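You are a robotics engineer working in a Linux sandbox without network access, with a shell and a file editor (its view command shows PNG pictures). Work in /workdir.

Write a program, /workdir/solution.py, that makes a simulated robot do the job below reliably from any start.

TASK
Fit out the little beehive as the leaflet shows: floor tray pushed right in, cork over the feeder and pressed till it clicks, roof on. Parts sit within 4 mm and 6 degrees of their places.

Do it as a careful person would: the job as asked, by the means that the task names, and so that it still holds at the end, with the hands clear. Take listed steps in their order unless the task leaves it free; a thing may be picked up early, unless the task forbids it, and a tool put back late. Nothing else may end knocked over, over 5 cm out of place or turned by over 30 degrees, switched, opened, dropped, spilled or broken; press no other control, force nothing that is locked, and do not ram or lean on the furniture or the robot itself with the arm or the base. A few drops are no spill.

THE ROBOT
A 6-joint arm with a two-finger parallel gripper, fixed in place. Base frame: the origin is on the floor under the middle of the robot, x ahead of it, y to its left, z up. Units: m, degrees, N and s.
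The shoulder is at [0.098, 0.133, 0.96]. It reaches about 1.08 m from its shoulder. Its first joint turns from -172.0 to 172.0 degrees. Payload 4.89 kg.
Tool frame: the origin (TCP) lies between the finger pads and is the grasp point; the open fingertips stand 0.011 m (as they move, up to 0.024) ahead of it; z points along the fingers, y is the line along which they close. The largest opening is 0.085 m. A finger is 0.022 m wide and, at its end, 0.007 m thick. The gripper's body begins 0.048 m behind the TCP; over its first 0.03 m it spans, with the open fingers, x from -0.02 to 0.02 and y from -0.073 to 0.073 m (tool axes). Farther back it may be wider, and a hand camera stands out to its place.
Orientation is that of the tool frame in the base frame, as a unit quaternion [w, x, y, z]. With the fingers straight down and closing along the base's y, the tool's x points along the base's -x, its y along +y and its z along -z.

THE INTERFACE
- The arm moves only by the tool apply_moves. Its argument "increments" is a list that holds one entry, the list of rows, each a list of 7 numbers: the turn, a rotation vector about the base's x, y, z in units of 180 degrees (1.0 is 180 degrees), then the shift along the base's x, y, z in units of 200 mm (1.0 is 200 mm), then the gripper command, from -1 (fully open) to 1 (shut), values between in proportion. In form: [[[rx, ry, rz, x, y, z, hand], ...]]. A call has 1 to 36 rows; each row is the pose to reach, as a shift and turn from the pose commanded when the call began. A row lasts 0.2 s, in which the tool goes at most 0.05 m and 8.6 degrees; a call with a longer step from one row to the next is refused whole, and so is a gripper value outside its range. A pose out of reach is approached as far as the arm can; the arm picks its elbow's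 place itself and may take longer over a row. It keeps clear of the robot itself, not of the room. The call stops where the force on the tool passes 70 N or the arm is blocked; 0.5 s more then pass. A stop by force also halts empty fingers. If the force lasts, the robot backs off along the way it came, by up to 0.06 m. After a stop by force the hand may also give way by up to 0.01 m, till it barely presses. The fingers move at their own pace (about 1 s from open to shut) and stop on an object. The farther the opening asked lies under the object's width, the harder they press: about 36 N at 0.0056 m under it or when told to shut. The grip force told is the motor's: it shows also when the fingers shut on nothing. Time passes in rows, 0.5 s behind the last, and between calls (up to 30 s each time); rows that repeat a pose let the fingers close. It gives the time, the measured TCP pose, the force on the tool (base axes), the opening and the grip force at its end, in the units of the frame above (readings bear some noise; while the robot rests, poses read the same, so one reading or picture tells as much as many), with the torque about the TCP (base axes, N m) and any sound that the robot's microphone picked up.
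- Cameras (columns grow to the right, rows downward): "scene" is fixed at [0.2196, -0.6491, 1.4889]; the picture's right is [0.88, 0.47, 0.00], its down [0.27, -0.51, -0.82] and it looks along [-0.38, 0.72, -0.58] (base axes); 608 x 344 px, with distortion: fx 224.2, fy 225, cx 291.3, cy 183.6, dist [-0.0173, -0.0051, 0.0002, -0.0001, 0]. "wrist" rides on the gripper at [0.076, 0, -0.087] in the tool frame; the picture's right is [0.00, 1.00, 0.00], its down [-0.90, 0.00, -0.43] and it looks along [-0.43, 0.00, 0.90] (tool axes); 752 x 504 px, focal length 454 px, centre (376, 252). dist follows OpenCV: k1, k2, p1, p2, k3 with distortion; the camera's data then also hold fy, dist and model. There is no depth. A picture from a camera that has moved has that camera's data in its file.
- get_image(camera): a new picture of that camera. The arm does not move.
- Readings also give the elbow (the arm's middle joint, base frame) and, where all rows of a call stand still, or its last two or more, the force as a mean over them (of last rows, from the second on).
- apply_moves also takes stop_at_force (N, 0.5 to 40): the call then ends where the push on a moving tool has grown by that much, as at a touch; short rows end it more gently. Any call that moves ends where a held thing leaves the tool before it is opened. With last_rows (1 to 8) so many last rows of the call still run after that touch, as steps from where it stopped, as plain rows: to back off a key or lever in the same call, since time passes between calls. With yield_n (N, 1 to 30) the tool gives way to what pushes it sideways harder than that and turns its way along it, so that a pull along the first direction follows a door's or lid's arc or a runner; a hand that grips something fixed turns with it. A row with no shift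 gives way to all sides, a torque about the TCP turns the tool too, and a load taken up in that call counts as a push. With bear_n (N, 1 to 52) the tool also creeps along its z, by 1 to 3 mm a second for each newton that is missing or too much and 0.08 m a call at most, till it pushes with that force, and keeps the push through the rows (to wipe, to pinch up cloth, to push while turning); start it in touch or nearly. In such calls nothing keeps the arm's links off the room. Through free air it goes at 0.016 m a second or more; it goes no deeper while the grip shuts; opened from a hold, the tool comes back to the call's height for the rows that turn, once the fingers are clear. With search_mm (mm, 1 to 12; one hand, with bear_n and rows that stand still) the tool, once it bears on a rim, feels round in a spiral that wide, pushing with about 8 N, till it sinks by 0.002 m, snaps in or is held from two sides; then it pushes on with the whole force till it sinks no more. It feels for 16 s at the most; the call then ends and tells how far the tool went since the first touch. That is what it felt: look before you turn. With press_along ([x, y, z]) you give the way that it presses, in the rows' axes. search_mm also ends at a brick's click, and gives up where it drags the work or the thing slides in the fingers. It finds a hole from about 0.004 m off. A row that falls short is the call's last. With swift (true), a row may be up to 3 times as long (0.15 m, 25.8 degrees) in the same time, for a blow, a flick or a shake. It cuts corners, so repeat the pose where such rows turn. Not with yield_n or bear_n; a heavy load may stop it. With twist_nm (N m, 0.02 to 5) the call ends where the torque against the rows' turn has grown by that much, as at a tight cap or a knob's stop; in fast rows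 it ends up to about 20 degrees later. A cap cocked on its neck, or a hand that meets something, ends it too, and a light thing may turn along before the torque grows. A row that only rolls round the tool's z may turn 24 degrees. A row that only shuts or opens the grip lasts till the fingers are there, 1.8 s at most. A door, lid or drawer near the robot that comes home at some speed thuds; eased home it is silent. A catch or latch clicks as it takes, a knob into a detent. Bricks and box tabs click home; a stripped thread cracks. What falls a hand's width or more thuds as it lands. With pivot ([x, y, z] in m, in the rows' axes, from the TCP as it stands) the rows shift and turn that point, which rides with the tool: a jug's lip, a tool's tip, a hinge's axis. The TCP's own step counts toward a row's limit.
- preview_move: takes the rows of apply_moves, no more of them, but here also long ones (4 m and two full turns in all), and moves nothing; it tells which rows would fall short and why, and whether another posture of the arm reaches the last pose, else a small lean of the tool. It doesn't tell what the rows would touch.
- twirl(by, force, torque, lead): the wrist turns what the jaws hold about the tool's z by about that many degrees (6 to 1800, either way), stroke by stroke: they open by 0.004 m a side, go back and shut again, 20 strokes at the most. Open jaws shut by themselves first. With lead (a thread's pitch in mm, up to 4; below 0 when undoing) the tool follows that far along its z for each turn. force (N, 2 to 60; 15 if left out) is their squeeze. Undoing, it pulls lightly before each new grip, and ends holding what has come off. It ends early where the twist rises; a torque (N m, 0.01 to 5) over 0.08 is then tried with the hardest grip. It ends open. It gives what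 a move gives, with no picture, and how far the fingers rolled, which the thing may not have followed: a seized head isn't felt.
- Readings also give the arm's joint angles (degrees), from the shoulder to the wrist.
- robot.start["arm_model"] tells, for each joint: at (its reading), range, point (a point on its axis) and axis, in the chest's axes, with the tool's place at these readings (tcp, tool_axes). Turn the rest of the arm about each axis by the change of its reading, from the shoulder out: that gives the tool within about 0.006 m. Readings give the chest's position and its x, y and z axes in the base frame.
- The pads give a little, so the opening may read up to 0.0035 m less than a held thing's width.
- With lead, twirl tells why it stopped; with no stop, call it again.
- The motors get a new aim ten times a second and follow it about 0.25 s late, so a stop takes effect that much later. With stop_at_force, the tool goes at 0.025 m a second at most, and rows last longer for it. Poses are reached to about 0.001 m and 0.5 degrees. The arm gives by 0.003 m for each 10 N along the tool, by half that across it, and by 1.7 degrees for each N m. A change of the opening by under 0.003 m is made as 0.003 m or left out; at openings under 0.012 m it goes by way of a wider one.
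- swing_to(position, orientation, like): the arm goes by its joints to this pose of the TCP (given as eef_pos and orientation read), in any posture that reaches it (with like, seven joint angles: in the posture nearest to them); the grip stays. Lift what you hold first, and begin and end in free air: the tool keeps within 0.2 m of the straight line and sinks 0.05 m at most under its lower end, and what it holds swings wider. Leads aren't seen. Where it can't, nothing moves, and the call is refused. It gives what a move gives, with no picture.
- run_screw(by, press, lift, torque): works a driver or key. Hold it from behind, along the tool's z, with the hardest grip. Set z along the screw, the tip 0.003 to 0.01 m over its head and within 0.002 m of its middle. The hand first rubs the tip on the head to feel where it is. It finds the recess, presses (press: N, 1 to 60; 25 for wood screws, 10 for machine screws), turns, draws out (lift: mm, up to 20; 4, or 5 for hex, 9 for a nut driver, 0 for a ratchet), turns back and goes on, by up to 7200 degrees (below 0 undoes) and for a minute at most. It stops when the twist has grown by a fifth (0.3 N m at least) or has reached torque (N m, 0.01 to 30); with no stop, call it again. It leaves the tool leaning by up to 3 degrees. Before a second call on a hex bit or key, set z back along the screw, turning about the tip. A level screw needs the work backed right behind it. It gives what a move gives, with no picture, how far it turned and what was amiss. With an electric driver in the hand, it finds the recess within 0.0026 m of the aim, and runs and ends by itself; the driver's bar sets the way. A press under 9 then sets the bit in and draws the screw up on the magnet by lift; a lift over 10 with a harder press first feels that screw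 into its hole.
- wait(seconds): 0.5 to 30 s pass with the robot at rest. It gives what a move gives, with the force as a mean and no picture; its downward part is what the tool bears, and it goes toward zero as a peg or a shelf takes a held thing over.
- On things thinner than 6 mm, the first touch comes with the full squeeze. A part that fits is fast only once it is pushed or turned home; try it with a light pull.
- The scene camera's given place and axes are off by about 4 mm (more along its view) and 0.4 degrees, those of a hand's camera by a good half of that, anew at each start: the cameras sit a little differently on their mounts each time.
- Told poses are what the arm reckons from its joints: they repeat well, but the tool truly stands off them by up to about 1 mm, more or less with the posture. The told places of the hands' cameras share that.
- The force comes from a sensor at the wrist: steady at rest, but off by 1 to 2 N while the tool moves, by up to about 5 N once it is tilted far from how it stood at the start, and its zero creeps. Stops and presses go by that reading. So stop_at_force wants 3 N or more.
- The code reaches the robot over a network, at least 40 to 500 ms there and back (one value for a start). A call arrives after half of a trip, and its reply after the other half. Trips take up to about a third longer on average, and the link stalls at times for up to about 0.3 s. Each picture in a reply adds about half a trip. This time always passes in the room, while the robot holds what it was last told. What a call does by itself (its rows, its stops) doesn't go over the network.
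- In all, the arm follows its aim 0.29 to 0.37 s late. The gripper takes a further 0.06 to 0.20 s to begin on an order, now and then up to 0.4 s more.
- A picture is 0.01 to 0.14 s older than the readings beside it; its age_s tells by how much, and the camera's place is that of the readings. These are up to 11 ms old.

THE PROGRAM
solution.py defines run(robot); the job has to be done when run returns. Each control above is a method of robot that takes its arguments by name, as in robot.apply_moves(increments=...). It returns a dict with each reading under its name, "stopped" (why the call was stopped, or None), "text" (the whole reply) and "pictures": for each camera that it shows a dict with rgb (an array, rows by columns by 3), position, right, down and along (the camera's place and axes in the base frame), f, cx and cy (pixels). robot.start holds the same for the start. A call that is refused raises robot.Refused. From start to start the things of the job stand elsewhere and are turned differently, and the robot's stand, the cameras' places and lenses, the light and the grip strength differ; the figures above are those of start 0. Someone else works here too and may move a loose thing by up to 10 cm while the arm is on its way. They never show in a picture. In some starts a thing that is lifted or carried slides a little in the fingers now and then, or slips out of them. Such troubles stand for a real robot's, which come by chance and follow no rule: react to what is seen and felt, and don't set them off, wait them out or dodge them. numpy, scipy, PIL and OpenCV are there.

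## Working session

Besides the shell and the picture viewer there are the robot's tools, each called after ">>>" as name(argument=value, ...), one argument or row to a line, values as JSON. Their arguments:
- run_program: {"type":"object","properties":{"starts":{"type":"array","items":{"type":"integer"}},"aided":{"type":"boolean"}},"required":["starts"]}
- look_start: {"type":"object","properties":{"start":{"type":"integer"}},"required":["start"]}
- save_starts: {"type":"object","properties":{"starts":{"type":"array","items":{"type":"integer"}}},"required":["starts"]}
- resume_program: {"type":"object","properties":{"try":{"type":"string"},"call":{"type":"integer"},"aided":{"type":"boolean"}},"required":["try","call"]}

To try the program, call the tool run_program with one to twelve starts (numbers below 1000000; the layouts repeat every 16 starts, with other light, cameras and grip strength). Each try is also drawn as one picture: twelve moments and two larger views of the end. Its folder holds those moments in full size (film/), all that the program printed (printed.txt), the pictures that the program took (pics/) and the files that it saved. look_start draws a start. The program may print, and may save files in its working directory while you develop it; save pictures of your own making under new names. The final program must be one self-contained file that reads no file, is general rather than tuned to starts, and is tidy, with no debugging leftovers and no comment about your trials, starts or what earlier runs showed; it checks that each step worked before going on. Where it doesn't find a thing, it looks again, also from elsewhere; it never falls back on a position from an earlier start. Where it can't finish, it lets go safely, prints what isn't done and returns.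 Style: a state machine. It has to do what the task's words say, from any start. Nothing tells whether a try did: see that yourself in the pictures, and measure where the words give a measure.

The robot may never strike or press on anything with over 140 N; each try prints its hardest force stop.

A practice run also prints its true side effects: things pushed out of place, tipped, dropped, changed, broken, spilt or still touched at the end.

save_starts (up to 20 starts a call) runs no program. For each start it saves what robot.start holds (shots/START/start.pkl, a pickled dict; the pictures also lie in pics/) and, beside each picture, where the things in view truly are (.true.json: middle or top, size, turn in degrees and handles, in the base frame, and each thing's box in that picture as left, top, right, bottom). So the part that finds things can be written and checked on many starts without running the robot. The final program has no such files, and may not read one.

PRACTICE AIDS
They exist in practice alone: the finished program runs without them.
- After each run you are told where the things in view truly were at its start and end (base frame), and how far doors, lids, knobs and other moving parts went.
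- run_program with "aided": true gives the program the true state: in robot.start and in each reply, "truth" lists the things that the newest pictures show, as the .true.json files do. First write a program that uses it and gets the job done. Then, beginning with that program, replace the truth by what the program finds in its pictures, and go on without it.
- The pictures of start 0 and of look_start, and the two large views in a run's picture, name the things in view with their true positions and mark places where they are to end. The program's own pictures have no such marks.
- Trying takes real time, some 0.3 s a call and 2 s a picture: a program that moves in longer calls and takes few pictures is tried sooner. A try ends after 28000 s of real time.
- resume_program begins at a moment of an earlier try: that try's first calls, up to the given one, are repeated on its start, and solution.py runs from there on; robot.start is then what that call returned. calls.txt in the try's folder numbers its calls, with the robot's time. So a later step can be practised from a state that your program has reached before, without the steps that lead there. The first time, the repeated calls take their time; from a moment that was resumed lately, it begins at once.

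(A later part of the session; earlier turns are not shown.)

```bash
cd /workdir; cat dev/p9_job.py
```

```text
# ---------------------------------------------------------------- the job

class Fitting:
    """How a part goes down into the hive (mm).

    Its seat, where it comes from, the heights over the seat at which it may catch, the points of it that have to be
    in line and how closely, how far over the seat it is let go where the fingers can't follow it down, how much
    higher it may be let go if it stops there twice, how widely to try round the seat if it catches, and how far
    toward the camera it is first held so that it shows against a plain ground.
    """

    def __init__(self, seat, above, catches, points, tolerance, gap=0.0, slack=0.0, leeway=1.0, aside=0.0):
        self.seat, self.above, self.catches, self.aside = seat, at_mm(*above), catches, aside * MM
        self.points, self.tolerance = np.array(points) * MM, tolerance * MM
        self.gap, self.slack, self.nudges = gap, slack, NUDGES * leeway

    def stations(self, seat):
        return [self.above @ seat, at_mm(0, 0, self.catches[0] + 5) @ seat, at_mm(0, 0, self.gap) @ seat]

    def stages(self):
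        """Heights for the way down, close together where the part could catch; a long way is cut before a late catch."""
        tops = [c + 5.0 for c, before in zip(self.catches, (np.inf, *self.catches)) if before - c > 40]
        for top, end in zip(tops, tops[1:] + [self.gap or -3.5]):
            heights = [top]
            while heights[-1] > end:
                step = 1.2 if any(-2 < heights[-1] - c < 6 for c in (*self.catches, 0)) else 4
                heights.append(max(heights[-1] - step, end))
            yield heights + [end]


NUDGES = np.array([(0, 0), (0, 0)] + [s * np.array(n) for n in ((0.5, 0.9), (0.9, -0.5), (0.4, -1.7), (1.7, 0.4), (1.3, 1.3), (1.3, -1.3))
                                      for s in (1, -1)])
FITTINGS = {
    "gate": Fitting(at_mm(ENTRANCE, -68.3, FLOOR) @ turn(X, 0.8), (0, -14, 48), (40,), [(-30, 0, 0), (30, 0, 0)], 0.35, slack=10),
    "excluder": Fitting(at_mm(GROOVE, 0, FLOOR), (0, 0, 132), (120, 113.5, 103), [(0, -55, 0), (0, 55, 0)], 0.35,
                        slack=16, aside=45),
    "feeder": Fitting(at_mm(FEEDER_BAY, 0, FLOOR), (0, 0, 132), (120, 113.5, 103), [(0, -55, 0), (0, 55, 0)], 0.5, slack=12),
    **{f"frame {i + 1}": Fitting(at_mm(x, 0, LEDGE - 92), (0, 0, 121), (109, 17, 10.5, 6), [(0, -61, 92), (0, 61, 92)], 0.4, gap=4.5)
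       for i, x in enumerate(FRAME_SLOTS[::-1])},
    "crown board": Fitting(at_mm(0, 0, BOARD_REST), (0, 0, 20), (6,), [(-115, 0, 0), (115, 0, 0)], 0.45),
    "cork": Fitting(at_mm(FEED_HOLE, 0, BOARD_REST), (0, 0, 25), (6,), [(0, 0, 0)], 0.4),
    "roof": Fitting(at_mm(0, 0, 129), (0, 0, 45), (17,), [(-120, 0, 0), (120, 0, 0)], 0.55, leeway=(3, 2))}
TRAY_HOME, TRAY_LET_GO, TRAY_OUTSIDE = at_mm(-23.5, 0, 8), at_mm(-93, 0, 10), at_mm(-239, 0, 10.5)
TRAY_WAY = [at_mm(-245, 0, 120), at_mm(-245, 0, 10.5), TRAY_LET_GO]
TRAY_NUDGES = [(0, 0), (0, -2.2), (0, 2.5), (1, -1), (-1, 1)]


class Job(Hand):
    """The leaflet's steps. Each state's method tells whether its step is done, and is entered anew until it is."""

    def __init__(self, robot):
        super().__init__(robot)
        self.things, self.done = self.scene.things, set()
        self.hive, self.tray, self.gate, self.cork = (self.things[name] for name in ("hive", "floor tray", "gate", "cork"))

    def survey(self):
        scene, mount, views = self.scene, self.arm.mount, []
        for stations in (SURVEY, SECOND_SURVEY):
            views += self.sweep(stations)
            if scene.hue is None:
                scene.hue = table_hue(views)
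                line_up(mount, views)
                calibrate(mount, views, [])
            for thing in self.things.values():
                if thing.name == "rack":
                    large = [t for t in self.things.values() if t.pose is not None and t.shape.radius > 0.08 and t.holder is None]
                    for t, T in zip(large, calibrate(mount, views, [t.body for t in large])):
                        scene.place(t, T)
                if thing.pose is None and thing.holder is None and (T := scene.seek(thing, views)) is not None:
                    scene.place(thing, T)
            missing = [t.name for t in self.things.values() if t.pose is None and t.grasps]
            if not missing:
                scene.table = TableMap(views, scene.hue, scene.bodies())
                return True
        raise Trouble(f"not to be seen: {', '.join(missing)}")

    # the hive's place

    def fits(self, thing, grasp, stations, H, but=(), spare=0.0):
        """Whether the thing, held so, can go through these poses in the frame H of the hive."""
        way = [T @ grasp.pose for a, b in zip(stations, stations[1:]) for T in straight(H @ a, H @ b, 0.02)]
        if not self.arm.kinematics.reaches(way + [way[-1] @ shift(z=-0.04)]):
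            return False
        seated = [t for t in self.scene.contents(self.hive) if t is not thing]
        outside = self.scene.bodies(thing, self.hive, *seated, *but)
        inside = [(HIVE, H)] + [(t.shape, H @ t.seat) for t in seated]
        load = move(inv(grasp.pose), thing.shape.cage)
        return bool((self.scene.room(way, grasp.loosened, outside, load) > SNUG + (spare, spare, spare / 2)).all()
                    and (self.scene.room(way, grasp.loosened, inside) > SNUG).all())

    def pushes(self, H, spare=0.0):
        """Tool poses, in the tray's frame, with which the shut fingers can push it home."""
        bodies = self.scene.bodies(self.tray, self.hive) + [(HIVE, H)]
        for lean, roll in itertools.product((50, 42, 58), (180, 90, -90, 0)):
            ahead = 11 * np.cos(np.radians(lean)) if roll in (0, 180) else 7 * np.cos(np.radians(lean))
            P = at_mm(-105 - ahead, 0, 9) @ pointing(0, lean, roll) @ shift(z=-tip_ahead(0))
            way = straight(H @ at_mm(-12, 0, 0) @ TRAY_LET_GO @ P @ shift(z=-0.04), H @ TRAY_LET_GO @ P)
            if (self.scene.room(way + straight(way[-1], H @ TRAY_HOME @ P), 0.0, bodies) > SNUG + (0, spare, 0)).all():
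                yield P

    def suits(self, H, spare):
        """Whether the hive, standing at H, leaves room for the roof and the gate, and for the tray if that isn't in."""
        tray, gate, fitting, ease = self.tray, self.gate, FITTINGS["gate"], 0.15 if spare else 0.4
        return (self.scene.table.depth(move(H @ FITTINGS["roof"].seat, ROOF.cage)).min() > spare / 2 - MM
                and (tray.holder is self.hive
                     or any(self.fits(tray, g, TRAY_WAY, H, spare=spare) for g in tray.grasps if g.cost < ease)
                     and next(self.pushes(H, spare), None) is not None)
                and any(self.fits(gate, g, fitting.stations(fitting.seat), H, [tray], spare)
                        for g in gate.grasps if g.cost < ease and g.pose[2, 0] < 0))

    def place_for_hive(self):
        """The nearest pose for the hive that suits, stands clear of the rest and leaves the low parts within reach."""
        hive, scene = self.hive, self.scene
        x, y, yaw = *hive.pose[:2, 3], yaw_of(hive.pose)
        others = scene.bodies(hive, *scene.contents(hive))
        low = np.array([move(t.pose, t.grasps[0].pose[:3, 3]) for t in self.things.values()
                        if t.grasps and t.holder is None and t.shape.high[2] < 0.08]) * (1, 1, 0) + (0, 0, TABLE + 0.022)
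        cells = scene.free_cells(0.02, others, 0.08)[0]
        places = np.array([(*cell[:2], yaw + angle) for cell in cells for angle in range(-180, 180, 15)]).reshape(-1, 3)
        reach = np.linalg.norm(places[:, :2] - self.arm.kinematics.shoulder[:2], axis=1)
        cost = np.hypot(places[:, 0] - x, places[:, 1] - y) / 0.1 + np.abs(places[:, 2] - yaw) / 120 + np.abs(reach - 0.65) / 0.15
        for H in planars(places[np.argsort(cost)]):
            if (scene.is_free(HIVE, H, others) and HIVE.depth(move(inv(H), low)).min() > 0.06 and self.suits(H, 0.012)
                    and self.choose(hive, hive.pose, hive.grasps, lambda g: self.can_leave(hive, g, H))):
                return H
        raise Trouble("there is no place for the hive")

    def make_room(self):
        """Stands the hive where its tray slot and its front are free, and measures it and the camera's mount there."""
        hive = self.hive
        if not self.suits(hive.pose, 0.004):
            H = self.place_for_hive()
            note("hive to", H, hive.pose)
            if not self.pick(hive, hive.grasps, lambda g: self.can_leave(hive, g, H)):
                return False
            self.set_down(H)
            self.release(self.grasp.opening)
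            self.scene.place(hive, H)
        views = self.views_of(hive, 0.3, 3)
        if not self.verify(hive, views):
            return False
        self.scene.place(hive, calibrate(self.arm.mount, views, [hive.body])[0])
        note("mount", self.arm.mount.error * np.r_[[1000] * 3, [57.3] * 3], hive.pose)
        return self.suits(hive.pose, 0.0)

    def tool_for(self, station):
        """The tool's pose with which the thing in the hand stands at this pose in the hive's frame."""
        return self.hive.pose @ station @ inv(self.hold)

    def offset(self, seat, T):
        """Where the pose T lies from a seat in the hive."""
        return inv(seat) @ inv(self.hive.pose) @ T

    def sight_of_hive(self, tool):
        """How many of the hive's edge points that show from here past the load fix its place, in the weaker direction."""
        k = self.view.seen_from(tool).visible(*self.hive.body, self.in_sight(tool, self.hive))
        return np.sum(1 - np.abs(HIVE.tangents[k, :2]), 0).min()

    def peek(self, tool):
        """Measures the hive from a place beside this pose, where the load doesn't hide it."""
        bodies, best = self.scene.bodies(self.held), (25, None)
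        for radius, rise in itertools.product((0.05, 0.09, 0.14, 0.2), (0.003, 0.04)):
            for T in (shift(x, y, rise) @ tool for x, y in circle(0, 0, radius, 12)):
                if self.scene.room([T], self.arm.opening, bodies, self.load()).min() > 0.01:
                    worth = min(self.sight_of_hive(T), 120) / (1 + 4 * radius + self.scene.hazard(T, self.load()) / 3)
                    best = max(best, (worth, T), key=lambda b: b[0])
        if best[1] is not None:
            self.travel(best[1])
            self.check_load()
            if not self.refit(self.hive, [self.view]):
                raise Trouble("the hive isn't where it was")

    def hover(self, station):
        """Brings what is held to a pose by the hive, and makes sure there of the hive; tells whether the grasp has held."""
        grasp, blind = self.grasp, self.sight_of_hive(self.tool_for(station)) < 45
        note("sight", self.sight_of_hive(self.tool_for(station)))
        if blind and self.held is not self.tray:
            self.peek(self.tool_for(station))
        for _ in range(3):
            if self.grasp is grasp and np.dot(apart(self.arm.aim, self.tool_for(station)), (1, MM)) > 3 * MM:
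                self.travel(self.tool_for(station))
            self.check_load()
            if self.grasp is not grasp:
                return False
            if not self.refit(self.hive, [self.view], sigmas=(0.5, 0.5, 0.3, 0.03, 0.03, 0.3) if blind else None) and not blind:
                raise Trouble("the hive isn't where it was")
            if np.dot(apart(self.arm.aim, self.tool_for(station)), (1, MM)) < 12 * MM:
                return True
        raise Trouble(f"the {self.held.name} can't be brought in line")

    # the floor tray

    def in_slot(self):
        """Whether the tray lies in its slot, however far; if so, it goes with the hive from now on."""
        off = self.offset(TRAY_HOME, self.tray.pose)
        inside = -0.195 < off[0, 3] < 0.005 and np.abs(off[1:3, 3]).max() < 7 * MM and apart(off, UPRIGHT)[1] < 6
        self.tray.holder, self.tray.seat = self.hive if inside else None, shift(min(off[0, 3], 0)) @ TRAY_HOME
        return inside

    def insert_tray(self):
        tray, hive = self.tray, self.hive
        if self.held is None and self.in_slot():
            return True
        if self.held is None and not self.suits(hive.pose, 0.0):
            self.make_room()
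        self.take(tray, lambda g: self.fits(tray, g, TRAY_WAY, hive.pose))
        for nudge in TRAY_NUDGES:
            aside = at_mm(0, *nudge)
            if not self.hover(TRAY_WAY[1]):
                return False
            outside = self.tool_for(aside @ TRAY_OUTSIDE)
            self.go([outside], speed=0.03)
            self.arm.settle(outside, move(self.hold, [(0.105, 0, 0), (-0.1, 0, 0)]), 0.7 * MM, (1, 1, 0.5))
            tray.haunts.append(hive.pose @ at_mm(0, 0, -2) @ TRAY_LET_GO)
            self.feel(self.tool_for(aside @ TRAY_LET_GO), 0.02)
            note("tray in", self.offset(TRAY_LET_GO, self.arm.tool @ self.hold))
            inside = self.offset(TRAY_LET_GO, self.arm.tool @ self.hold)[0, 3] > -4 * MM
            if inside and self.refit(hive, [self.look()]):
                self.release(self.grasp.loosened)
                tray.holder, tray.seat = hive, inv(hive.pose) @ tray.pose
                return True
            self.go([outside], speed=0.04)
            if inside:
                raise Trouble("the hive isn't where it was")
            self.peek(outside)
        raise Trouble("the floor tray doesn't go into its slot")

    def push_tray(self):
        tray, hive = self.tray, self.hive
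        P = next(self.pushes(hive.pose), None)
        if P is None:
            raise Trouble("there is no room to push the floor tray")
        start = at_mm(tray.seat[0, 3] / MM - 8, 0, 11) @ P
        self.travel(hive.pose @ start @ shift(z=-0.04))
        self.arm.open_to(0)
        if not self.verify(hive, [self.look()]):
            return False
        self.go([hive.pose @ start], speed=0.06)
        self.feel(hive.pose @ at_mm(3, 0, 3) @ TRAY_HOME @ P, 0.012)
        felt = self.offset(TRAY_HOME, self.arm.tool @ inv(P))[0, 3]
        back = shift(*(-0.012 * hive.pose[:3, 0])) @ self.arm.aim
        self.go([back, back @ shift(z=-0.07)], speed=0.06)
        self.arm.open_to(WIDEST)
        tray.seat = shift(min(felt, 0)) @ TRAY_HOME
        views = [self.look()]
        if not (self.refit(hive, views) and self.refit(tray, views, sigmas=(6, 1, 1, 0.3, 0.3, 0.5))):
            self.verify(hive, self.views_of(hive, 0.3, 2))
            self.verify(tray, self.views_of(tray, 0.3, 2))
        note("tray home", felt, self.offset(TRAY_HOME, tray.pose))
        if not self.in_slot():
            self.done.discard("put the floor tray in")
        return tray.holder is hive and tray.seat[0, 3] > TRAY_HOME[0, 3] - 1.5 * MM

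    # the parts that go in from above

    def insert_gate(self):
        if self.held is None and not self.suits(self.hive.pose, 0.0):
            self.make_room()
        return self.insert("gate")

    def insert(self, name):
        """Takes a part and sets it into the first free seat for its kind, unless it has come to lie in one."""
        thing, hive = self.things[name], self.hive
        base = self.things["crown board"].seat @ inv(FITTINGS["crown board"].seat) if thing is self.cork else UPRIGHT
        taken = [t.seat for t in self.scene.contents(hive) if t.shape is thing.shape and t is not thing]
        free = [f for n, f in FITTINGS.items() if self.things[n].shape is thing.shape and all(apart(f.seat, S)[0] > 0.01 for S in taken)]
        fitting = free[0]

        def seat_for(grasp):
            seats = sorted((base @ fitting.seat @ T for T in thing.turns), key=lambda S: self.effort(hive.pose @ S @ grasp.pose))
            return next((S for S in seats if self.fits(thing, grasp, fitting.stations(S), hive.pose)), None)

        for seat in (base @ f.seat @ T for f in free for T in thing.turns):
            if self.held is None and np.all(np.less(apart(hive.pose @ seat, thing.pose), (4 * MM, 16))) and self.sits(thing, seat):
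                return True
        self.take(thing, lambda g: seat_for(g) is not None)
        self.arm.clicked &= thing is not self.cork
        return self.lower(thing, fitting, seat_for(self.grasp))

    def effort(self, tool):
        """How far the joints have to turn to this pose."""
        now, then = self.arm.kinematics.joints([self.arm.aim, tool])
        return np.nan_to_num(np.abs(then - now).max(), nan=360)

    def descend(self, fitting, seat, nudge):
        """Lowers what is held toward its seat, measuring anew before each later stage; tells at what height (mm) it ends."""
        for stage, heights in enumerate(fitting.stages()):
            if stage:
                self.check_load()
                self.refit(self.hive, [self.view], sigmas=(2, 2, 1, 0.03, 0.03, 1))
            way = [self.tool_for(at_mm(*nudge, h) @ seat) for h in heights]
            if stage and np.any(np.greater(apart(self.arm.aim, way[0]), (12 * MM, 3))):
                break
            self.go(way[:1], speed=0.05)
            self.arm.settle(way[0], move(self.hold, fitting.points), fitting.tolerance)
            stopped = self.arm.run(way[1:], stop_at_force=4)
            self.check_hold()
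            if stopped:
                break
        note("lowered", self.held, self.offset(seat, self.arm.tool @ self.hold))
        return self.offset(seat, self.arm.tool @ self.hold)[2, 3] / MM

    def lower(self, thing, fitting, seat):
        """Sets the thing in the hand into its seat, trying round it if it catches, lets go and checks how it sits."""
        blocked, aside = 0, shift(*(fitting.aside * (seat @ self.grasp.pose)[:2, 0]))
        for tries, nudge in enumerate(fitting.nudges):
            if not self.hover(aside @ fitting.above @ seat):
                return False
            thing.haunts.append(self.hive.pose @ seat)
            height = self.descend(fitting, seat, nudge)
            if height < fitting.gap + 2.5 + fitting.slack * (tries > 0):
                self.release(self.grasp.loosened)
                return self.sits(thing, seat)
            self.go([shift(z=(fitting.catches[0] + 5 - height) * MM) @ self.arm.aim, self.tool_for(fitting.above @ seat)], speed=0.05)
            blocked += np.abs(np.subtract(fitting.catches, height)).min() > 3
            if blocked == 2 and thing.shape is EXCLUDER:
                self.grip_anew(thing)
                return False
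            if blocked == 4:
                break
        raise Trouble(f"the {thing.name} doesn't go in")

    def sits(self, thing, seat):
        """Whether the part is seen in its seat, at a first look or else in more pictures of the hive."""
        hive, stood, views = self.hive, self.hive.pose, []
        for again in (False, True):
            thing.holder, thing.seat = hive, seat
            self.scene.place(hive, stood)
            if again or thing.shape is ROOF:
                views += self.views_of(hive, 0.3, 2)
            else:
                views += self.views_of(thing, 0.3) if thing.shape is BOARD else [self.look()]
            self.refit(hive, views)
            seen = self.refit(thing, views, sigmas=(1.5, 1.5, 1.5, 0.5, 0.5, 1))
            off = self.offset(seat, thing.pose)
            note("sits", thing, seen, off)
            level = apart(off, UPRIGHT)[1] < 4.5 or thing is self.cork
            if seen and level and np.abs(off[:2, 3]).max() < 3.5 * MM and -6 * MM < off[2, 3] < 3 * MM:
                thing.seat = inv(hive.pose) @ thing.pose if thing.shape in (BOARD, CORK) else seat
                return True
        thing.holder, thing.lost = None, not seen
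        return False

    def press_cork(self):
        hive, cork = self.hive, self.cork
        top = shift(*cork.seat[:2, 3], BOARD_REST * MM + 18 * MM)
        P = min((top @ pointing(0, 0, roll) @ shift(z=-tip_ahead(0)) for roll in range(0, 360, 30)), key=lambda T: self.effort(hive.pose @ T))
        self.travel(hive.pose @ at_mm(0, 0, 50) @ P)
        if not self.verify(hive, [self.look()]):
            return False
        self.arm.open_to(0)
        self.go([hive.pose @ at_mm(0, 0, 12) @ P], speed=0.05)
        for force in (22, 34):
            self.feel(hive.pose @ at_mm(0, 0, -16) @ P, 0.005, force)
            note("press", force, self.offset(P, self.arm.tool), self.arm.force)
            if self.arm.clicked:
                break
        self.go([hive.pose @ at_mm(0, 0, 80) @ P], speed=0.06)
        self.arm.open_to(WIDEST)
        self.verify(hive, self.views_of(hive, 0.3, 2))
        return self.arm.clicked

    def inspect(self):
        """Looks the hive over from three sides; what shows of its parts has to be in place."""
        hive, views = self.hive, self.views_of(self.hive, 0.3, 3)
        if not self.verify(hive, views):
            return False
        for name, step in (("floor tray", "push the floor tray home"), ("gate", "put the gate in"), ("roof", "put the roof on")):
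            part = self.things[name]
            if self.refit(part, views, sigmas=(2, 2, 2, 1, 1, 1)):
                distance, angle = apart(hive.pose @ part.seat, part.pose)
                note("inspect", part, self.offset(part.seat, part.pose))
                if distance > 4 * MM or angle > 6:
                    part.seat = inv(hive.pose) @ part.pose
                    self.done.discard(step)
                    return False
        return True

    # troubles

    def recover(self):
        """Brings the hand out of touch, and lets go of what it holds where that is safe."""
        rise = 0.01 if self.held is not None else 0.12
        self.arm.follow([self.scene.raised(self.arm.aim, min(self.arm.aim[2, 3] + rise, TABLE + 0.35))], speed=0.04)
        try:
            if self.held is not None:
                self.put_back()
        except Trouble:
            if self.held is not None:
                self.arm.follow([shift(z=-0.4) @ self.arm.aim], speed=0.02, stop_at_force=4)
                self.release(self.grasp.opening)

    def resume(self):
        """After a trouble, finds what was lost and makes sure of the hive before the step is taken again."""
        if self.scene.table is not None:
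            for thing in self.things.values():
                if thing.lost:
                    self.find(thing)
            self.verify(self.hive, self.views_of(self.hive, 0.3, 2))

    def leave_off(self):
        """Takes the hand up out of the way."""
        self.arm.follow([self.scene.raised(self.arm.aim, TABLE + 0.35)], speed=0.1)


STATES = {"look over the table": Job.survey,
          "make room round the hive": Job.make_room,
          "put the floor tray in": Job.insert_tray,
          "push the floor tray home": Job.push_tray,
          "put the gate in": Job.insert_gate,
          **{f"put the {name} in": functools.partial(Job.insert, name=name) for name in list(FITTINGS)[1:-1]},
          "press the cork till it clicks": Job.press_cork,
          "put the roof on": functools.partial(Job.insert, name="roof"),
          "check the hive": Job.inspect}
TRIES = 8


def run(robot):
    """Always enters the first state that isn't done; a state may find that an earlier one has to be done again."""
    job, tries, troubled = Job(robot), collections.Counter(), False
    while (left := [state for state in STATES if state not in job.done]) and tries[left[0]] < TRIES:
        state = left[0]
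        tries[state] += 1
        note("STATE", state)
        try:
            if troubled:
                job.resume()
            troubled = False
            if STATES[state](job):
                job.done.add(state)
        except (Trouble, robot.Refused) as trouble:
            print(f"While trying to {state}: {trouble}.")
            note("TROUBLE", trouble)
            troubled = True
            job.recover()
    job.leave_off()
    print(f"Not done: {'; '.join(left)}." if left else "The hive is fitted out.")
```

```bash
cd /workdir; sed -n 140,600p dev/p8_skills.py
```

```text
            self.scene.place(thing, T)
        return T is not None

    def find(self, thing):
        """Looks for a thing that isn't where it was: round its last place, then all over the table; then from close by."""
        near, thing.lost = thing.middle, True
        views = self.views_of(thing, 0.38, 4)
        if not (self.spot(thing, views, near)
                or any(self.spot(thing, self.sweep(stations), None) for stations in (SURVEY, SECOND_SURVEY))):
            raise Trouble(f"the {thing.name} isn't to be seen")
        thing.haunts = [thing.pose]
        if not self.spot(thing, views + self.views_of(thing, 0.17 + thing.shape.radius, 3), thing.middle):
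            thing.lost = True
            raise Trouble(f"the {thing.name} can't be made out")
        note("found", thing, thing.pose)

    def verify(self, thing, views):
        """Makes sure of a thing's pose; tells whether these pictures were enough."""
        if thing.holder is not None:
            self.refit(thing.holder, views)
        if self.refit(thing, views):
            return True
        self.find(thing)
        return False

    def check_load(self):
        """Measures in a new picture how the thing sits in the fingers; far from the planned grasp, that is a new grasp.

        It has likeliest stayed as it was or slid down; any other change needs better proof.
        """
        thing, view = self.held, self.look()
        down = turn(Y, np.degrees(np.arctan2(-view.tool[2, 0], -view.tool[2, 2])))
        pivot, was = inv(self.hold) @ shift(z=0.015) @ down, view.tool @ self.taken
        best, score, points = search([view], thing.shape, was, thing.play * (0.06, 1, 0.06, 1, 0.03, 1), (), pivot, 2)
        proven = thing.shape is EXCLUDER and np.prod(edge_match([view], EXCLUDER, best, among=EXCLUDER_ENDS)) > 34
        note("hold", thing, best, score, points, inv(pivot) @ inv(was) @ best @ pivot)
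        guesses = [(0.2, 1, self.hold @ pivot @ shift(z=0.005) @ inv(pivot)), (1, 1, self.hold), (1, 1, inv(self.grasp.pose)),
                   (2.5, 2.5, self.hold), (2.5, 2.5, None), (5, 5, self.hold), (1, 1, None)]
        for across, along, start in [] if proven else guesses:
            start = best if start is None else view.tool @ start
            T, match, count = search([view], thing.shape, start, thing.play * (across, 1, along, 1, across, 1), (), pivot)
            off = inv(pivot) @ inv(was) @ T @ pivot
            oddness = (abs(off[0, 3]) + max(-off[2, 3], 0)) / MM + apart(off, UPRIGHT)[1]
            merit = match * min(count / max(points, 1), 1) ** 0.8 - 0.04 - 0.04 * np.log1p(oddness / 2)
            if merit > score and count > 20:
                note("slid", thing, match, count, off)
                best, score, self.taken = T, merit, inv(view.tool) @ T
            if score > 0.62 and across >= 1:
                break
        self.hold = inv(view.tool) @ best
        if np.any(np.greater(apart(inv(self.hold), self.grasp.pose), (7 * MM, 9))):
            self.grasp = self.grasp.held_at(inv(self.hold))

    # taking and setting down

    def way_in(self, T, grasp, bodies):
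        """How the open hand can come to this grasp of a thing at T: from what offset, with what room; or None."""
        at = T @ grasp.entry
        if (self.arm.kinematics.reaches([at]) and (self.scene.room([at], grasp.opening, bodies) > SNUG).all()
                and self.scene.room([at], grasp.width + 2 * MM, bodies[:-1])[0] > 0):
            along = -at[:3, 2]
            over = self.scene.raised(at, at[2, 3] + 0.07)[:3, 3] - at[:3, 3]
            for back in (STANDOFF * along, (STANDOFF * along + over) / 2, over):
                room = self.scene.room(straight(shift(*back) @ at, at), grasp.opening, bodies)
                if (room > SNUG).all() and abs(back @ at[:3, 1]) < 0.03:
                    return back, room
        return None

    def choose(self, thing, T, grasps, usable=bool):
        """The best grasp that the thing allows at the pose T and for which usable is true, and the offset to come from."""
        bodies = self.scene.bodies(thing, *self.scene.contents(thing)) + [(thing.shape, T)]
        joints = self.arm.kinematics.joints([self.arm.aim] + [T @ g.entry for g in grasps])
        costs = [g.cost for g in grasps] + np.maximum(1 - joints[1:, 2] / 30, 0) / 2 + np.abs(joints[1:] - np.nan_to_num(joints[0])).max(1) / 900
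        best, choice = np.inf, None
        for i in np.argsort(costs):
            if costs[i] < best and (way := self.way_in(T, grasps[i], bodies)) is not None:
                cost = costs[i] + max(0.0, 1 - way[1][1] / 0.02) / 2
                if cost < best and usable(grasps[i]):
                    best, choice = cost, (grasps[i], way[0])
        return choice

    def pick(self, thing, grasps, usable):
        """Lifts the thing with a grasp for which usable is true; tells False if there is none."""
        if thing.lost:
            self.find(thing)
        for _ in range(5):
            choice, before = self.choose(thing, thing.pose, grasps, usable), thing.pose
            if choice is None:
                return False
            grasp, back = choice
            note("grasp", thing, grasp.pose, grasp.cost, back)
            self.travel(shift(*back) @ thing.pose @ grasp.entry)
            self.arm.open_to(grasp.opening)
            if self.verify(thing, [self.look()]) and np.all(np.less(apart(before @ grasp.pose, thing.pose @ grasp.pose), (6 * MM, 6))):
                self.close_on(thing, grasp, back)
                self.draw_out()
                return True
        raise Trouble(f"the {thing.name} doesn't stay where it is seen")

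    def close_on(self, thing, grasp, back):
        at = thing.pose @ grasp.entry
        near = shift(*(0.032 * unit(back))) @ at
        self.go([near], speed=0.1)
        self.arm.settle(near, [(0, 0, 0.03)], 0.7 * MM, (1, 1, 1))
        _, match, count = search([self.look()], *thing.body, (1.5,) * 6, self.scene.bodies(thing), keep=0)
        note("near", match, count)
        if (match > 0.4 or count < 20) and (not self.feel(at, 0.02, 6) or apart(self.arm.tool, at)[0] < 2.5 * MM):
            self.origin, self.source = thing.pose, thing.holder
            if self.shut(thing, grasp):
                return
        thing.lost = True
        self.go([shift(*back) @ at], speed=0.1)
        raise Trouble(f"the fingers missed the {thing.name}")

    def shut(self, thing, grasp):
        """Closes the fingers; tells whether they hold the thing, and opens them again if not."""
        self.arm.open_to(0.0)
        note("grip", thing, self.arm.opening, self.arm.reply["gripper_force"], self.arm.force)
        if max(grasp.width - 4.5 * MM, 0.8 * MM) < self.arm.opening < grasp.width + (5 + apart(grasp.entry, grasp.pose)[1] / 3) * MM:
            self.held, self.grasp = thing, grasp
            self.hold = self.taken = inv(self.arm.tool) @ thing.pose
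            thing.holder, thing.haunts = None, [thing.pose]
            return True
        self.arm.open_to(grasp.opening)
        return False

    def draw_out(self):
        """Lifts what is held until it is clear of all else, by the way that grazes least, and looks at the hold."""
        start, bodies, options = self.arm.aim, self.scene.bodies(self.held, *self.scene.contents(self.held)), []
        lengths = np.arange(0, 0.2, 0.005)[:, None]
        slants = [unit((x, y, z)) for z in (2, 0.7) for x, y in circle(0, 0, 1, 8)]
        for direction, upright in itertools.product([Z, -start[:3, 2], *slants], (0.025, 0)):
            offsets = np.minimum(lengths, upright) * Z + np.maximum(lengths - upright, 0) * direction
            way = np.array([shift(*offset) @ start for offset in offsets])
            room = self.scene.clearances(way, self.arm.opening, bodies, self.load())
            end = np.argmax((room[:, 2] > 0.015) & (offsets[:, 2] > 0.024) | (lengths[:, 0] == lengths.max()))
            if self.arm.kinematics.reaches(way[:end + 1], at_ease=False):
                grazing = np.maximum(np.minimum(room[0], 0) - room[:end + 1], 0).sum()
                options.append((lengths[end, 0] + 10 * grazing + 0.02 * (upright == 0) + 0.05 * (direction[2] < 0.99), way[:end + 1]))
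        way = min(options, key=lambda o: o[0], default=(0, [self.scene.raised(start, start[2, 3] + 0.03)]))[1]
        note("draw out", inv(shift(*start[:3, 3])) @ shift(*way[-1][:3, 3]))
        self.go(way, speed=0.025, stop_at_force=25)
        self.check_load()

    def release(self, opening):
        """Lets go, and draws the fingers back."""
        thing, self.held = self.held, None
        self.scene.place(thing, self.arm.tool @ self.hold)
        self.arm.open_to(opening)
        self.go([self.arm.aim @ shift(z=-0.03), self.scene.raised(self.arm.aim @ shift(z=-STANDOFF), 0)], speed=0.08)
        thing.haunts = [thing.pose]

    def can_leave(self, thing, grasp, T):
        """Whether the thing, held so, can be set down at the pose T."""
        at = T @ grasp.pose
        way = [shift(z=0.03) @ at, shift(z=1.5 * MM) @ at, at @ shift(z=-0.04), at @ shift(z=-STANDOFF)]
        bodies = self.scene.bodies(thing, *self.scene.contents(thing))
        return bool((self.scene.room(way, grasp.opening, bodies) > SNUG + (0, 6 * MM, 0)).all())

    def set_down(self, T):
        """Brings what is held down on the table at the pose T."""
        self.travel(shift(z=0.012) @ T @ inv(self.hold))
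        self.feel(shift(z=-4 * MM) @ T @ inv(self.hold), 0.008)

    def put_back(self):
        """Returns what is held to where it was taken from, trying to both sides if it catches on the way down."""
        thing, tool = self.held, self.origin @ inv(self.hold)
        self.travel(shift(z=0.03) @ tool)
        for aside in (0, 1.6, -1.6, 3.2, -3.2, 4.8, -4.8, 6.4, -6.4, 0):
            above = shift(z=0.03) @ tool @ at_mm(0, aside, 0)
            self.go([above], speed=0.04)
            self.arm.settle(above, move(self.hold, thing.shape.middle[None]), 0.5 * MM)
            self.feel(shift(z=-0.04) @ above, 0.008)
            if self.arm.tool[2, 3] < tool[2, 3] + 0.012:
                break
        self.release(self.grasp.opening)
        thing.holder, thing.lost = self.source, True

    def free_spots(self, thing, goal):
        """Poses on the table for a thing on its way to a goal, the roomiest and handiest first."""
        points, room = self.scene.free_cells(0.03, self.scene.bodies(thing), 0.055)
        reach, to_thing, to_goal = (np.linalg.norm((points - p)[:, :2], axis=1)
                                    for p in (self.arm.kinematics.shoulder, thing.middle, goal))
        cost = 0.5 * np.abs(reach - 0.62) + 0.3 * (to_thing + to_goal) - 4 * np.minimum(room, thing.shape.radius + 0.04)
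        chosen = []
        for point in points[np.argsort(cost)]:
            if all(np.linalg.norm(point - c) > 0.07 for c in chosen):
                chosen.append(point)
        near = [thing.middle[:2] + offset for radius in (0.05, 0.1, 0.16) for offset in circle(0, 0, radius, 10)]
        return [planar(*point[:2], yaw) for point in chosen[:16] + near for yaw in range(0, 360, 30)]

    def landings(self, thing, wanted):
        """For each lay of the thing, a function that tells for a grasp where to let go and where the thing will rest.

        It is to rest where one of the wanted grasps can be had, or one for the lay to follow; a poor grasp takes it
        no farther than need be.
        """
        spots, others = np.array(self.free_spots(thing, self.scene.things["hive"].middle)), self.scene.bodies(thing)
        way, reach = (np.linalg.norm(spots[:, :2, 3] - p[:2], axis=1) for p in (thing.middle, self.arm.kinematics.shoulder))
        nearest = np.argsort(way + 2 * np.maximum(reach - 0.88, 0), kind="stable")

        @functools.cache
        def serving(lay):
            return list(itertools.islice((g for g in sorted(lay.grasps, key=lambda g: g.cost) if landing(lay, g)), 60))

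        @functools.cache
        def free(lay, i):
            return self.scene.is_free(thing.shape, spots[i] @ lay.rest, others)

        @functools.cache
        def suits(lay, i):
            return self.choose(thing, spots[i] @ lay.rest, wanted if lay.then is None else serving(lay.then))

        @functools.cache
        def landing(lay, grasp):
            for T in (T @ alike for T in lay.releases for alike in thing.turns):
                if grasp.clears_table(T):
                    within = ~np.isnan(self.arm.kinematics.joints(spots @ T @ grasp.pose, True)[:, 0])
                    for i in nearest if grasp.cost > 0.6 else range(len(spots)):
                        if within[i] and free(lay, i) and self.can_leave(thing, grasp, spots[i] @ T) and suits(lay, i):
                            return spots[i] @ T, spots[i] @ lay.rest
            return None

        return [(lay, functools.partial(landing, lay)) for lay in thing.lays]

    def lay_anew(self, thing, wanted):
        """Lays the thing down so that one of the wanted grasps can be had, or else in a way that is a step toward that."""
        landings = self.landings(thing, wanted)
        if self.held is None and not any(self.pick(thing, lay.grasps, landing) for lay, landing in landings):
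            return self.drag(thing, lambda T: self.choose(thing, T, wanted) or any(self.choose(thing, T, lay.grasps, f) for lay, f in landings))
        T, after = next(filter(None, (landing(self.grasp) for _, landing in landings)), (None, None))
        if T is None:
            raise Trouble(f"the {thing.name} can't be laid down as it is held")
        note("lay", thing, T, after)
        self.set_down(T)
        self.release(min(self.grasp.opening + 15 * MM, WIDEST))
        thing.pose, thing.haunts = after, [after]
        self.verify(thing, self.views_of(thing, 0.2 + thing.shape.radius, 2))

    def drag(self, thing, handy):
        """Presses two fingertips on a thing that lies about flat, and slides it to a pose for which handy is true."""
        T, middle, bodies = thing.pose, thing.middle, self.scene.bodies(thing)
        axis = np.abs(T[2, :3]).argmax()
        normal = T[:3, axis] * np.sign(T[2, axis])
        top = middle + normal * (thing.shape.high - thing.shape.middle)[axis]
        flat = shift(z=TABLE) @ resting(thing.shape, shift(*middle) @ twist(np.r_[0, 0, 0, np.cross(normal, Z)]) @ shift(*-middle) @ T)
        presses = [shift(*top) @ shift(z=11 * MM * np.sin(np.radians(abs(lean)))) @ pointing(heading, lean) @ shift(z=-tip_ahead(SPAN))
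                   for lean in (0, 15, -15, 30, -30, 45) for heading in range(0, 360, 20)]
        presses = [P for P in presses if normal[2] > 0.75 and abs(P[:3, 1] @ normal) < 0.12
                   and (self.scene.room(straight(shift(z=0.06) @ P, P), SPAN, bodies) > SNUG).all()]
        moves = itertools.product((0.04, 0.07, 0.11, 0.16, 0.23), circle(0, 0, 1, 16), (0, 30, -30, 60, -60, 100, -100))
        for length, direction, angle in sorted(moves, key=lambda m: m[0] + abs(m[2]) / 900):
            steps = np.array([shift(*(middle[:2] + t * length * direction)) @ turn(Z, t ** 2 * angle) @ shift(*-middle[:2])
                              for t in np.linspace(0, 1, int(length / 0.008) + 4)])
            gaps = self.scene.gaps(np.array([move(M @ T, thing.shape.cage) for M in steps]), bodies, table=False).min(1)
            if presses and gaps.min() > min(gaps[0], 0) - 2 * MM and self.scene.is_free(thing.shape, steps[-1] @ flat, bodies):
                P = next((P for P in presses if (self.scene.room(steps @ P, SPAN, bodies) > SNUG).all()), None)
                if P is not None and handy(steps[-1] @ flat):
                    break
        else:
            raise Trouble(f"the {thing.name} can't be taken")
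        note("drag", thing, length, direction, angle, P)
        self.travel(shift(z=0.06) @ P)
        self.arm.open_to(SPAN)
        self.go([shift(z=0.008) @ P], speed=0.05)
        self.feel(shift(z=-0.012) @ P, 0.008, 3)
        self.arm.follow(steps @ self.arm.aim, speed=0.008 if normal[2] < 0.99 else 0.02, spin=12, bear_n=5, press_along=[0, 0, -1])
        note("dragged", self.arm.force, self.arm.tool)
        self.arm.aim = self.arm.tool
        self.lift(0.06)
        thing.pose = steps[-1] @ flat
        thing.haunts = [thing.pose]
        self.verify(thing, self.views_of(thing, 0.2 + thing.shape.radius, 2))

    def standing(self, sheet, grasp):
        """Where the excluder, held so, can stand on one of its edges, and the grasp nearest to its top to be had there; or None."""
        others, spots = self.scene.bodies(sheet), self.free_spots(sheet, self.scene.things["hive"].middle)
        goals = sorted(sheet.grasps, key=lambda g: g.cost)[:2] + corner_grasps()
        for goal, lay in itertools.product((g for g in goals if g.pose[0, 1] * grasp.pose[0, 1] > 0), sheet.lays):
            way = np.array([shift(z=0.03) @ lay.rest @ grasp.pose, *(lay.rest @ straight(grasp.pose, goal.pose))])
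            for spot in spots if way[:, 2, 2].max() < -0.4 else []:
                if (self.scene.is_free(sheet.shape, spot @ lay.rest, others)
                        and (self.scene.room(spot @ way, goal.opening, others) > SNUG + 6 * MM).all()):
                    return spot @ lay.rest, goal
        return None

    def grip_anew(self, sheet):
        """Stands the excluder on the table, where it levels itself between the loosened fingers, and moves them toward its top."""
        if self.held is None and not self.pick(sheet, sheet.lays[0].grasps, functools.partial(self.standing, sheet)):
            raise Trouble(f"the {sheet.name} can't be taken")
        T, goal = self.standing(sheet, self.grasp) or (None, None)
        if T is None:
            raise Trouble(f"the {sheet.name} can't be stood up as it is held")
        note("lay", sheet, T, goal.pose)
        self.travel(shift(z=0.025) @ T @ inv(self.hold))
        self.feel(shift(z=-0.02) @ T @ inv(self.hold), 0.008, 10)
        self.held, sheet.pose, sheet.lost = None, T, True
        self.arm.open_to(0.013)
        self.go([T @ goal.pose], speed=0.02, spin=15)
        if not self.shut(sheet, goal):
            raise Trouble(f"the {sheet.name} has fallen over")
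        self.scene.place(sheet, search([self.look()], EXCLUDER, T, (0.5, 6, 0.2, 0.03, 0.5, 0.5))[0] if tilt_of(T) < 1 else T)
        self.hold = self.taken = inv(self.arm.tool) @ sheet.pose
        self.source = self.scene.things["rack"]
        self.origin = self.source.pose @ at_mm(RACK_SHEET, 0, 8)
        self.draw_out()

    def take(self, thing, usable):
        """Gets the thing into the hand with a grasp for which usable is true, laying it anew first as often as it takes.

        The excluder shows only edge on, too little to go by once it has shifted in the fingers.
        """
        for _ in range(6):
            holding = self.held is thing or self.pick(thing, thing.grasps, usable)
            if holding and usable(self.grasp) and (thing.shape is not EXCLUDER or self.grasp in thing.grasps):
                return
            if thing.shape is EXCLUDER:
                self.grip_anew(thing)
            else:
                self.lay_anew(thing, list(itertools.islice(filter(usable, sorted(thing.grasps, key=lambda g: g.cost)), 30)))
        raise Trouble(f"the {thing.name} doesn't come to lie so that it can be taken")
```

```bash
cd /workdir; grep -n "def drawn_in" -B32 -A38 dev/p7_scene.py
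```

```text
176-        falls = np.arange(0, 0.5, 0.004)
177-        gaps = self.gaps(move(T, thing.shape.cage) - falls[:, None, None] * Z, self.bodies(thing)).min(1)
178-        return shift(z=-falls[np.argmax(gaps < 0.001)]) @ T
179-
180-    def free_cells(self, step, bodies, radius):
181-        """Points of the table within easy reach that have so much room round them, and their room."""
182-        cells = self.cells(step, self.kinematics.shoulder, 0.85)
183-        points = np.c_[cells, np.full(len(cells), TABLE + 0.003)]
184-        room = np.minimum(self.gaps(points, bodies, table=False), self.table.margin(points) - 0.02)
185-        return points[room > radius], room[room > radius]
186-
187-    def is_free(self, shape, T, bodies):
188-        """Whether a thing at T would stand well on the table and clear of these bodies."""
189-        foot = move(T, shape.cage) * (1, 1, 0) + (0, 0, TABLE + 0.003)
190-        return self.table.margin(foot).min() > 0.03 and self.gaps(np.vstack([foot, foot + 0.03 * Z]), bodies, table=False).min() > 0.015
191-
192-    def clearances(self, poses, opening, bodies, load=None):
193-        """For each tool pose, the room of the fingers, the rest of the arm, and a load (points in the tool frame)."""
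194-        hand, arm = hand_spheres(opening), self.kinematics.spheres(np.nan_to_num(self.kinematics.joints(poses)))
195-        carried = np.zeros((0, 3)) if load is None else load
196-        points = np.vstack([hand[:, :3], carried]) @ poses[:, :3, :3].transpose(0, 2, 1) + poses[:, None, :3, 3]
197-        radii = np.r_[arm[0, :, 3], hand[:, 3], np.zeros(len(carried))]
198-        gap = self.gaps(np.concatenate([arm[..., :3], points], 1), bodies, radii=radii)
199-        parts = np.split(gap, np.cumsum([arm.shape[1], FINGER_SPHERES, len(hand) - FINGER_SPHERES]), axis=1)
200-        links, fingers, palm, rest = (part.min(1, initial=1.0) for part in parts)
201-        return np.stack([fingers, np.minimum(palm, links), rest], 1)
202-
203-    def room(self, poses, opening, bodies, load=None):
204-        """The least of these clearances along a way; below zero if the arm can't follow it at ease."""
205-        poses = np.asarray(poses).reshape(-1, 4, 4)
206-        return self.clearances(poses, opening, bodies, load).min(0) if self.kinematics.reaches(poses) else np.full(3, -1.0)
207-
208:    def drawn_in(self, poses, at_ease):
209-        """The poses, each drawn toward the robot as far as it takes to be within reach; as they are if that doesn't help."""
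210-        drawn, out = np.array(poses), np.arange(len(poses))
211-        inward = (self.kinematics.shoulder - drawn[:, :3, 3]) * (1, 1, 0)
212-        inward /= np.linalg.norm(inward, axis=1, keepdims=True)
213-        for _ in range(30):
214-            out = out[np.isnan(self.kinematics.joints(drawn[out], at_ease)[:, 0])]
215-            drawn[out, :3, 3] += 0.01 * inward[out]
216-        drawn[out] = np.array(poses)[out]
217-        return drawn
218-
219-    def raised(self, T, level):
220-        """The pose raised to a level, as straight as the arm's reach allows."""
221-        return self.drawn_in(self.drawn_in([shift(z=max(level - T[2, 3], 0)) @ T], True), False)[0]
222-
223-    def tracks(self, start, end, count):
224-        """Ways from start to end, without regard to their height: the arm's own arc, and ones that bend away from it."""
225-        ends, random = self.kinematics.joints([start, end]), np.random.default_rng(0)
226-        s = np.linspace(0, 1, 10 + int(max(np.abs(ends[1] - ends[0]) * (0.5, 0.45, 0.3, 0.2, 0.2, 0.12))))[:, None]
227-        even, tracks = ends[0] + s * (ends[1] - ends[0]), []
228-        for wide in np.linspace(0, 0.25, count):
229-            early = random.uniform(0, 0.6) * (wide > 0)
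230-            turning = ends[0] + np.clip((s - early) / (0.4 if wide else 1), 0, 1) * (ends[1] - ends[0])
231-            track = self.kinematics.links(np.c_[even[:, 0], turning[:, 1:]])[-1]
232-            track[:, :3, 3] = self.kinematics.links(even)[-1][:, :3, 3]
233-            track[:, :2, 3] += 3 * s * (1 - s) * np.c_[1 - s, s] @ random.normal(size=(2, 2)) * wide
234-            tracks.append(track)
235-        return np.array(tracks)
236-
237-    def route(self, start, end, opening, bodies, load, margin, count):
238-        """A way of tool poses that keeps a margin from all things, or None; a load stays low and over the table."""
239-        if np.isnan(self.kinematics.joints([start, end])).any():
240-            return None
241-        ends = np.array([start, end])
242-        there = np.minimum(self.clearances(ends, opening, bodies, load), margin) - MM
243-
244-        def free(poses, share):
245-            away = np.linalg.norm((poses[:, None] - ends)[..., :3, :] * (0.05, 0.05, 0.05, 1), axis=(2, 3))
246-            wanted = np.minimum((there + 0.3 * share * away[..., None]).min(1), share * margin)
```

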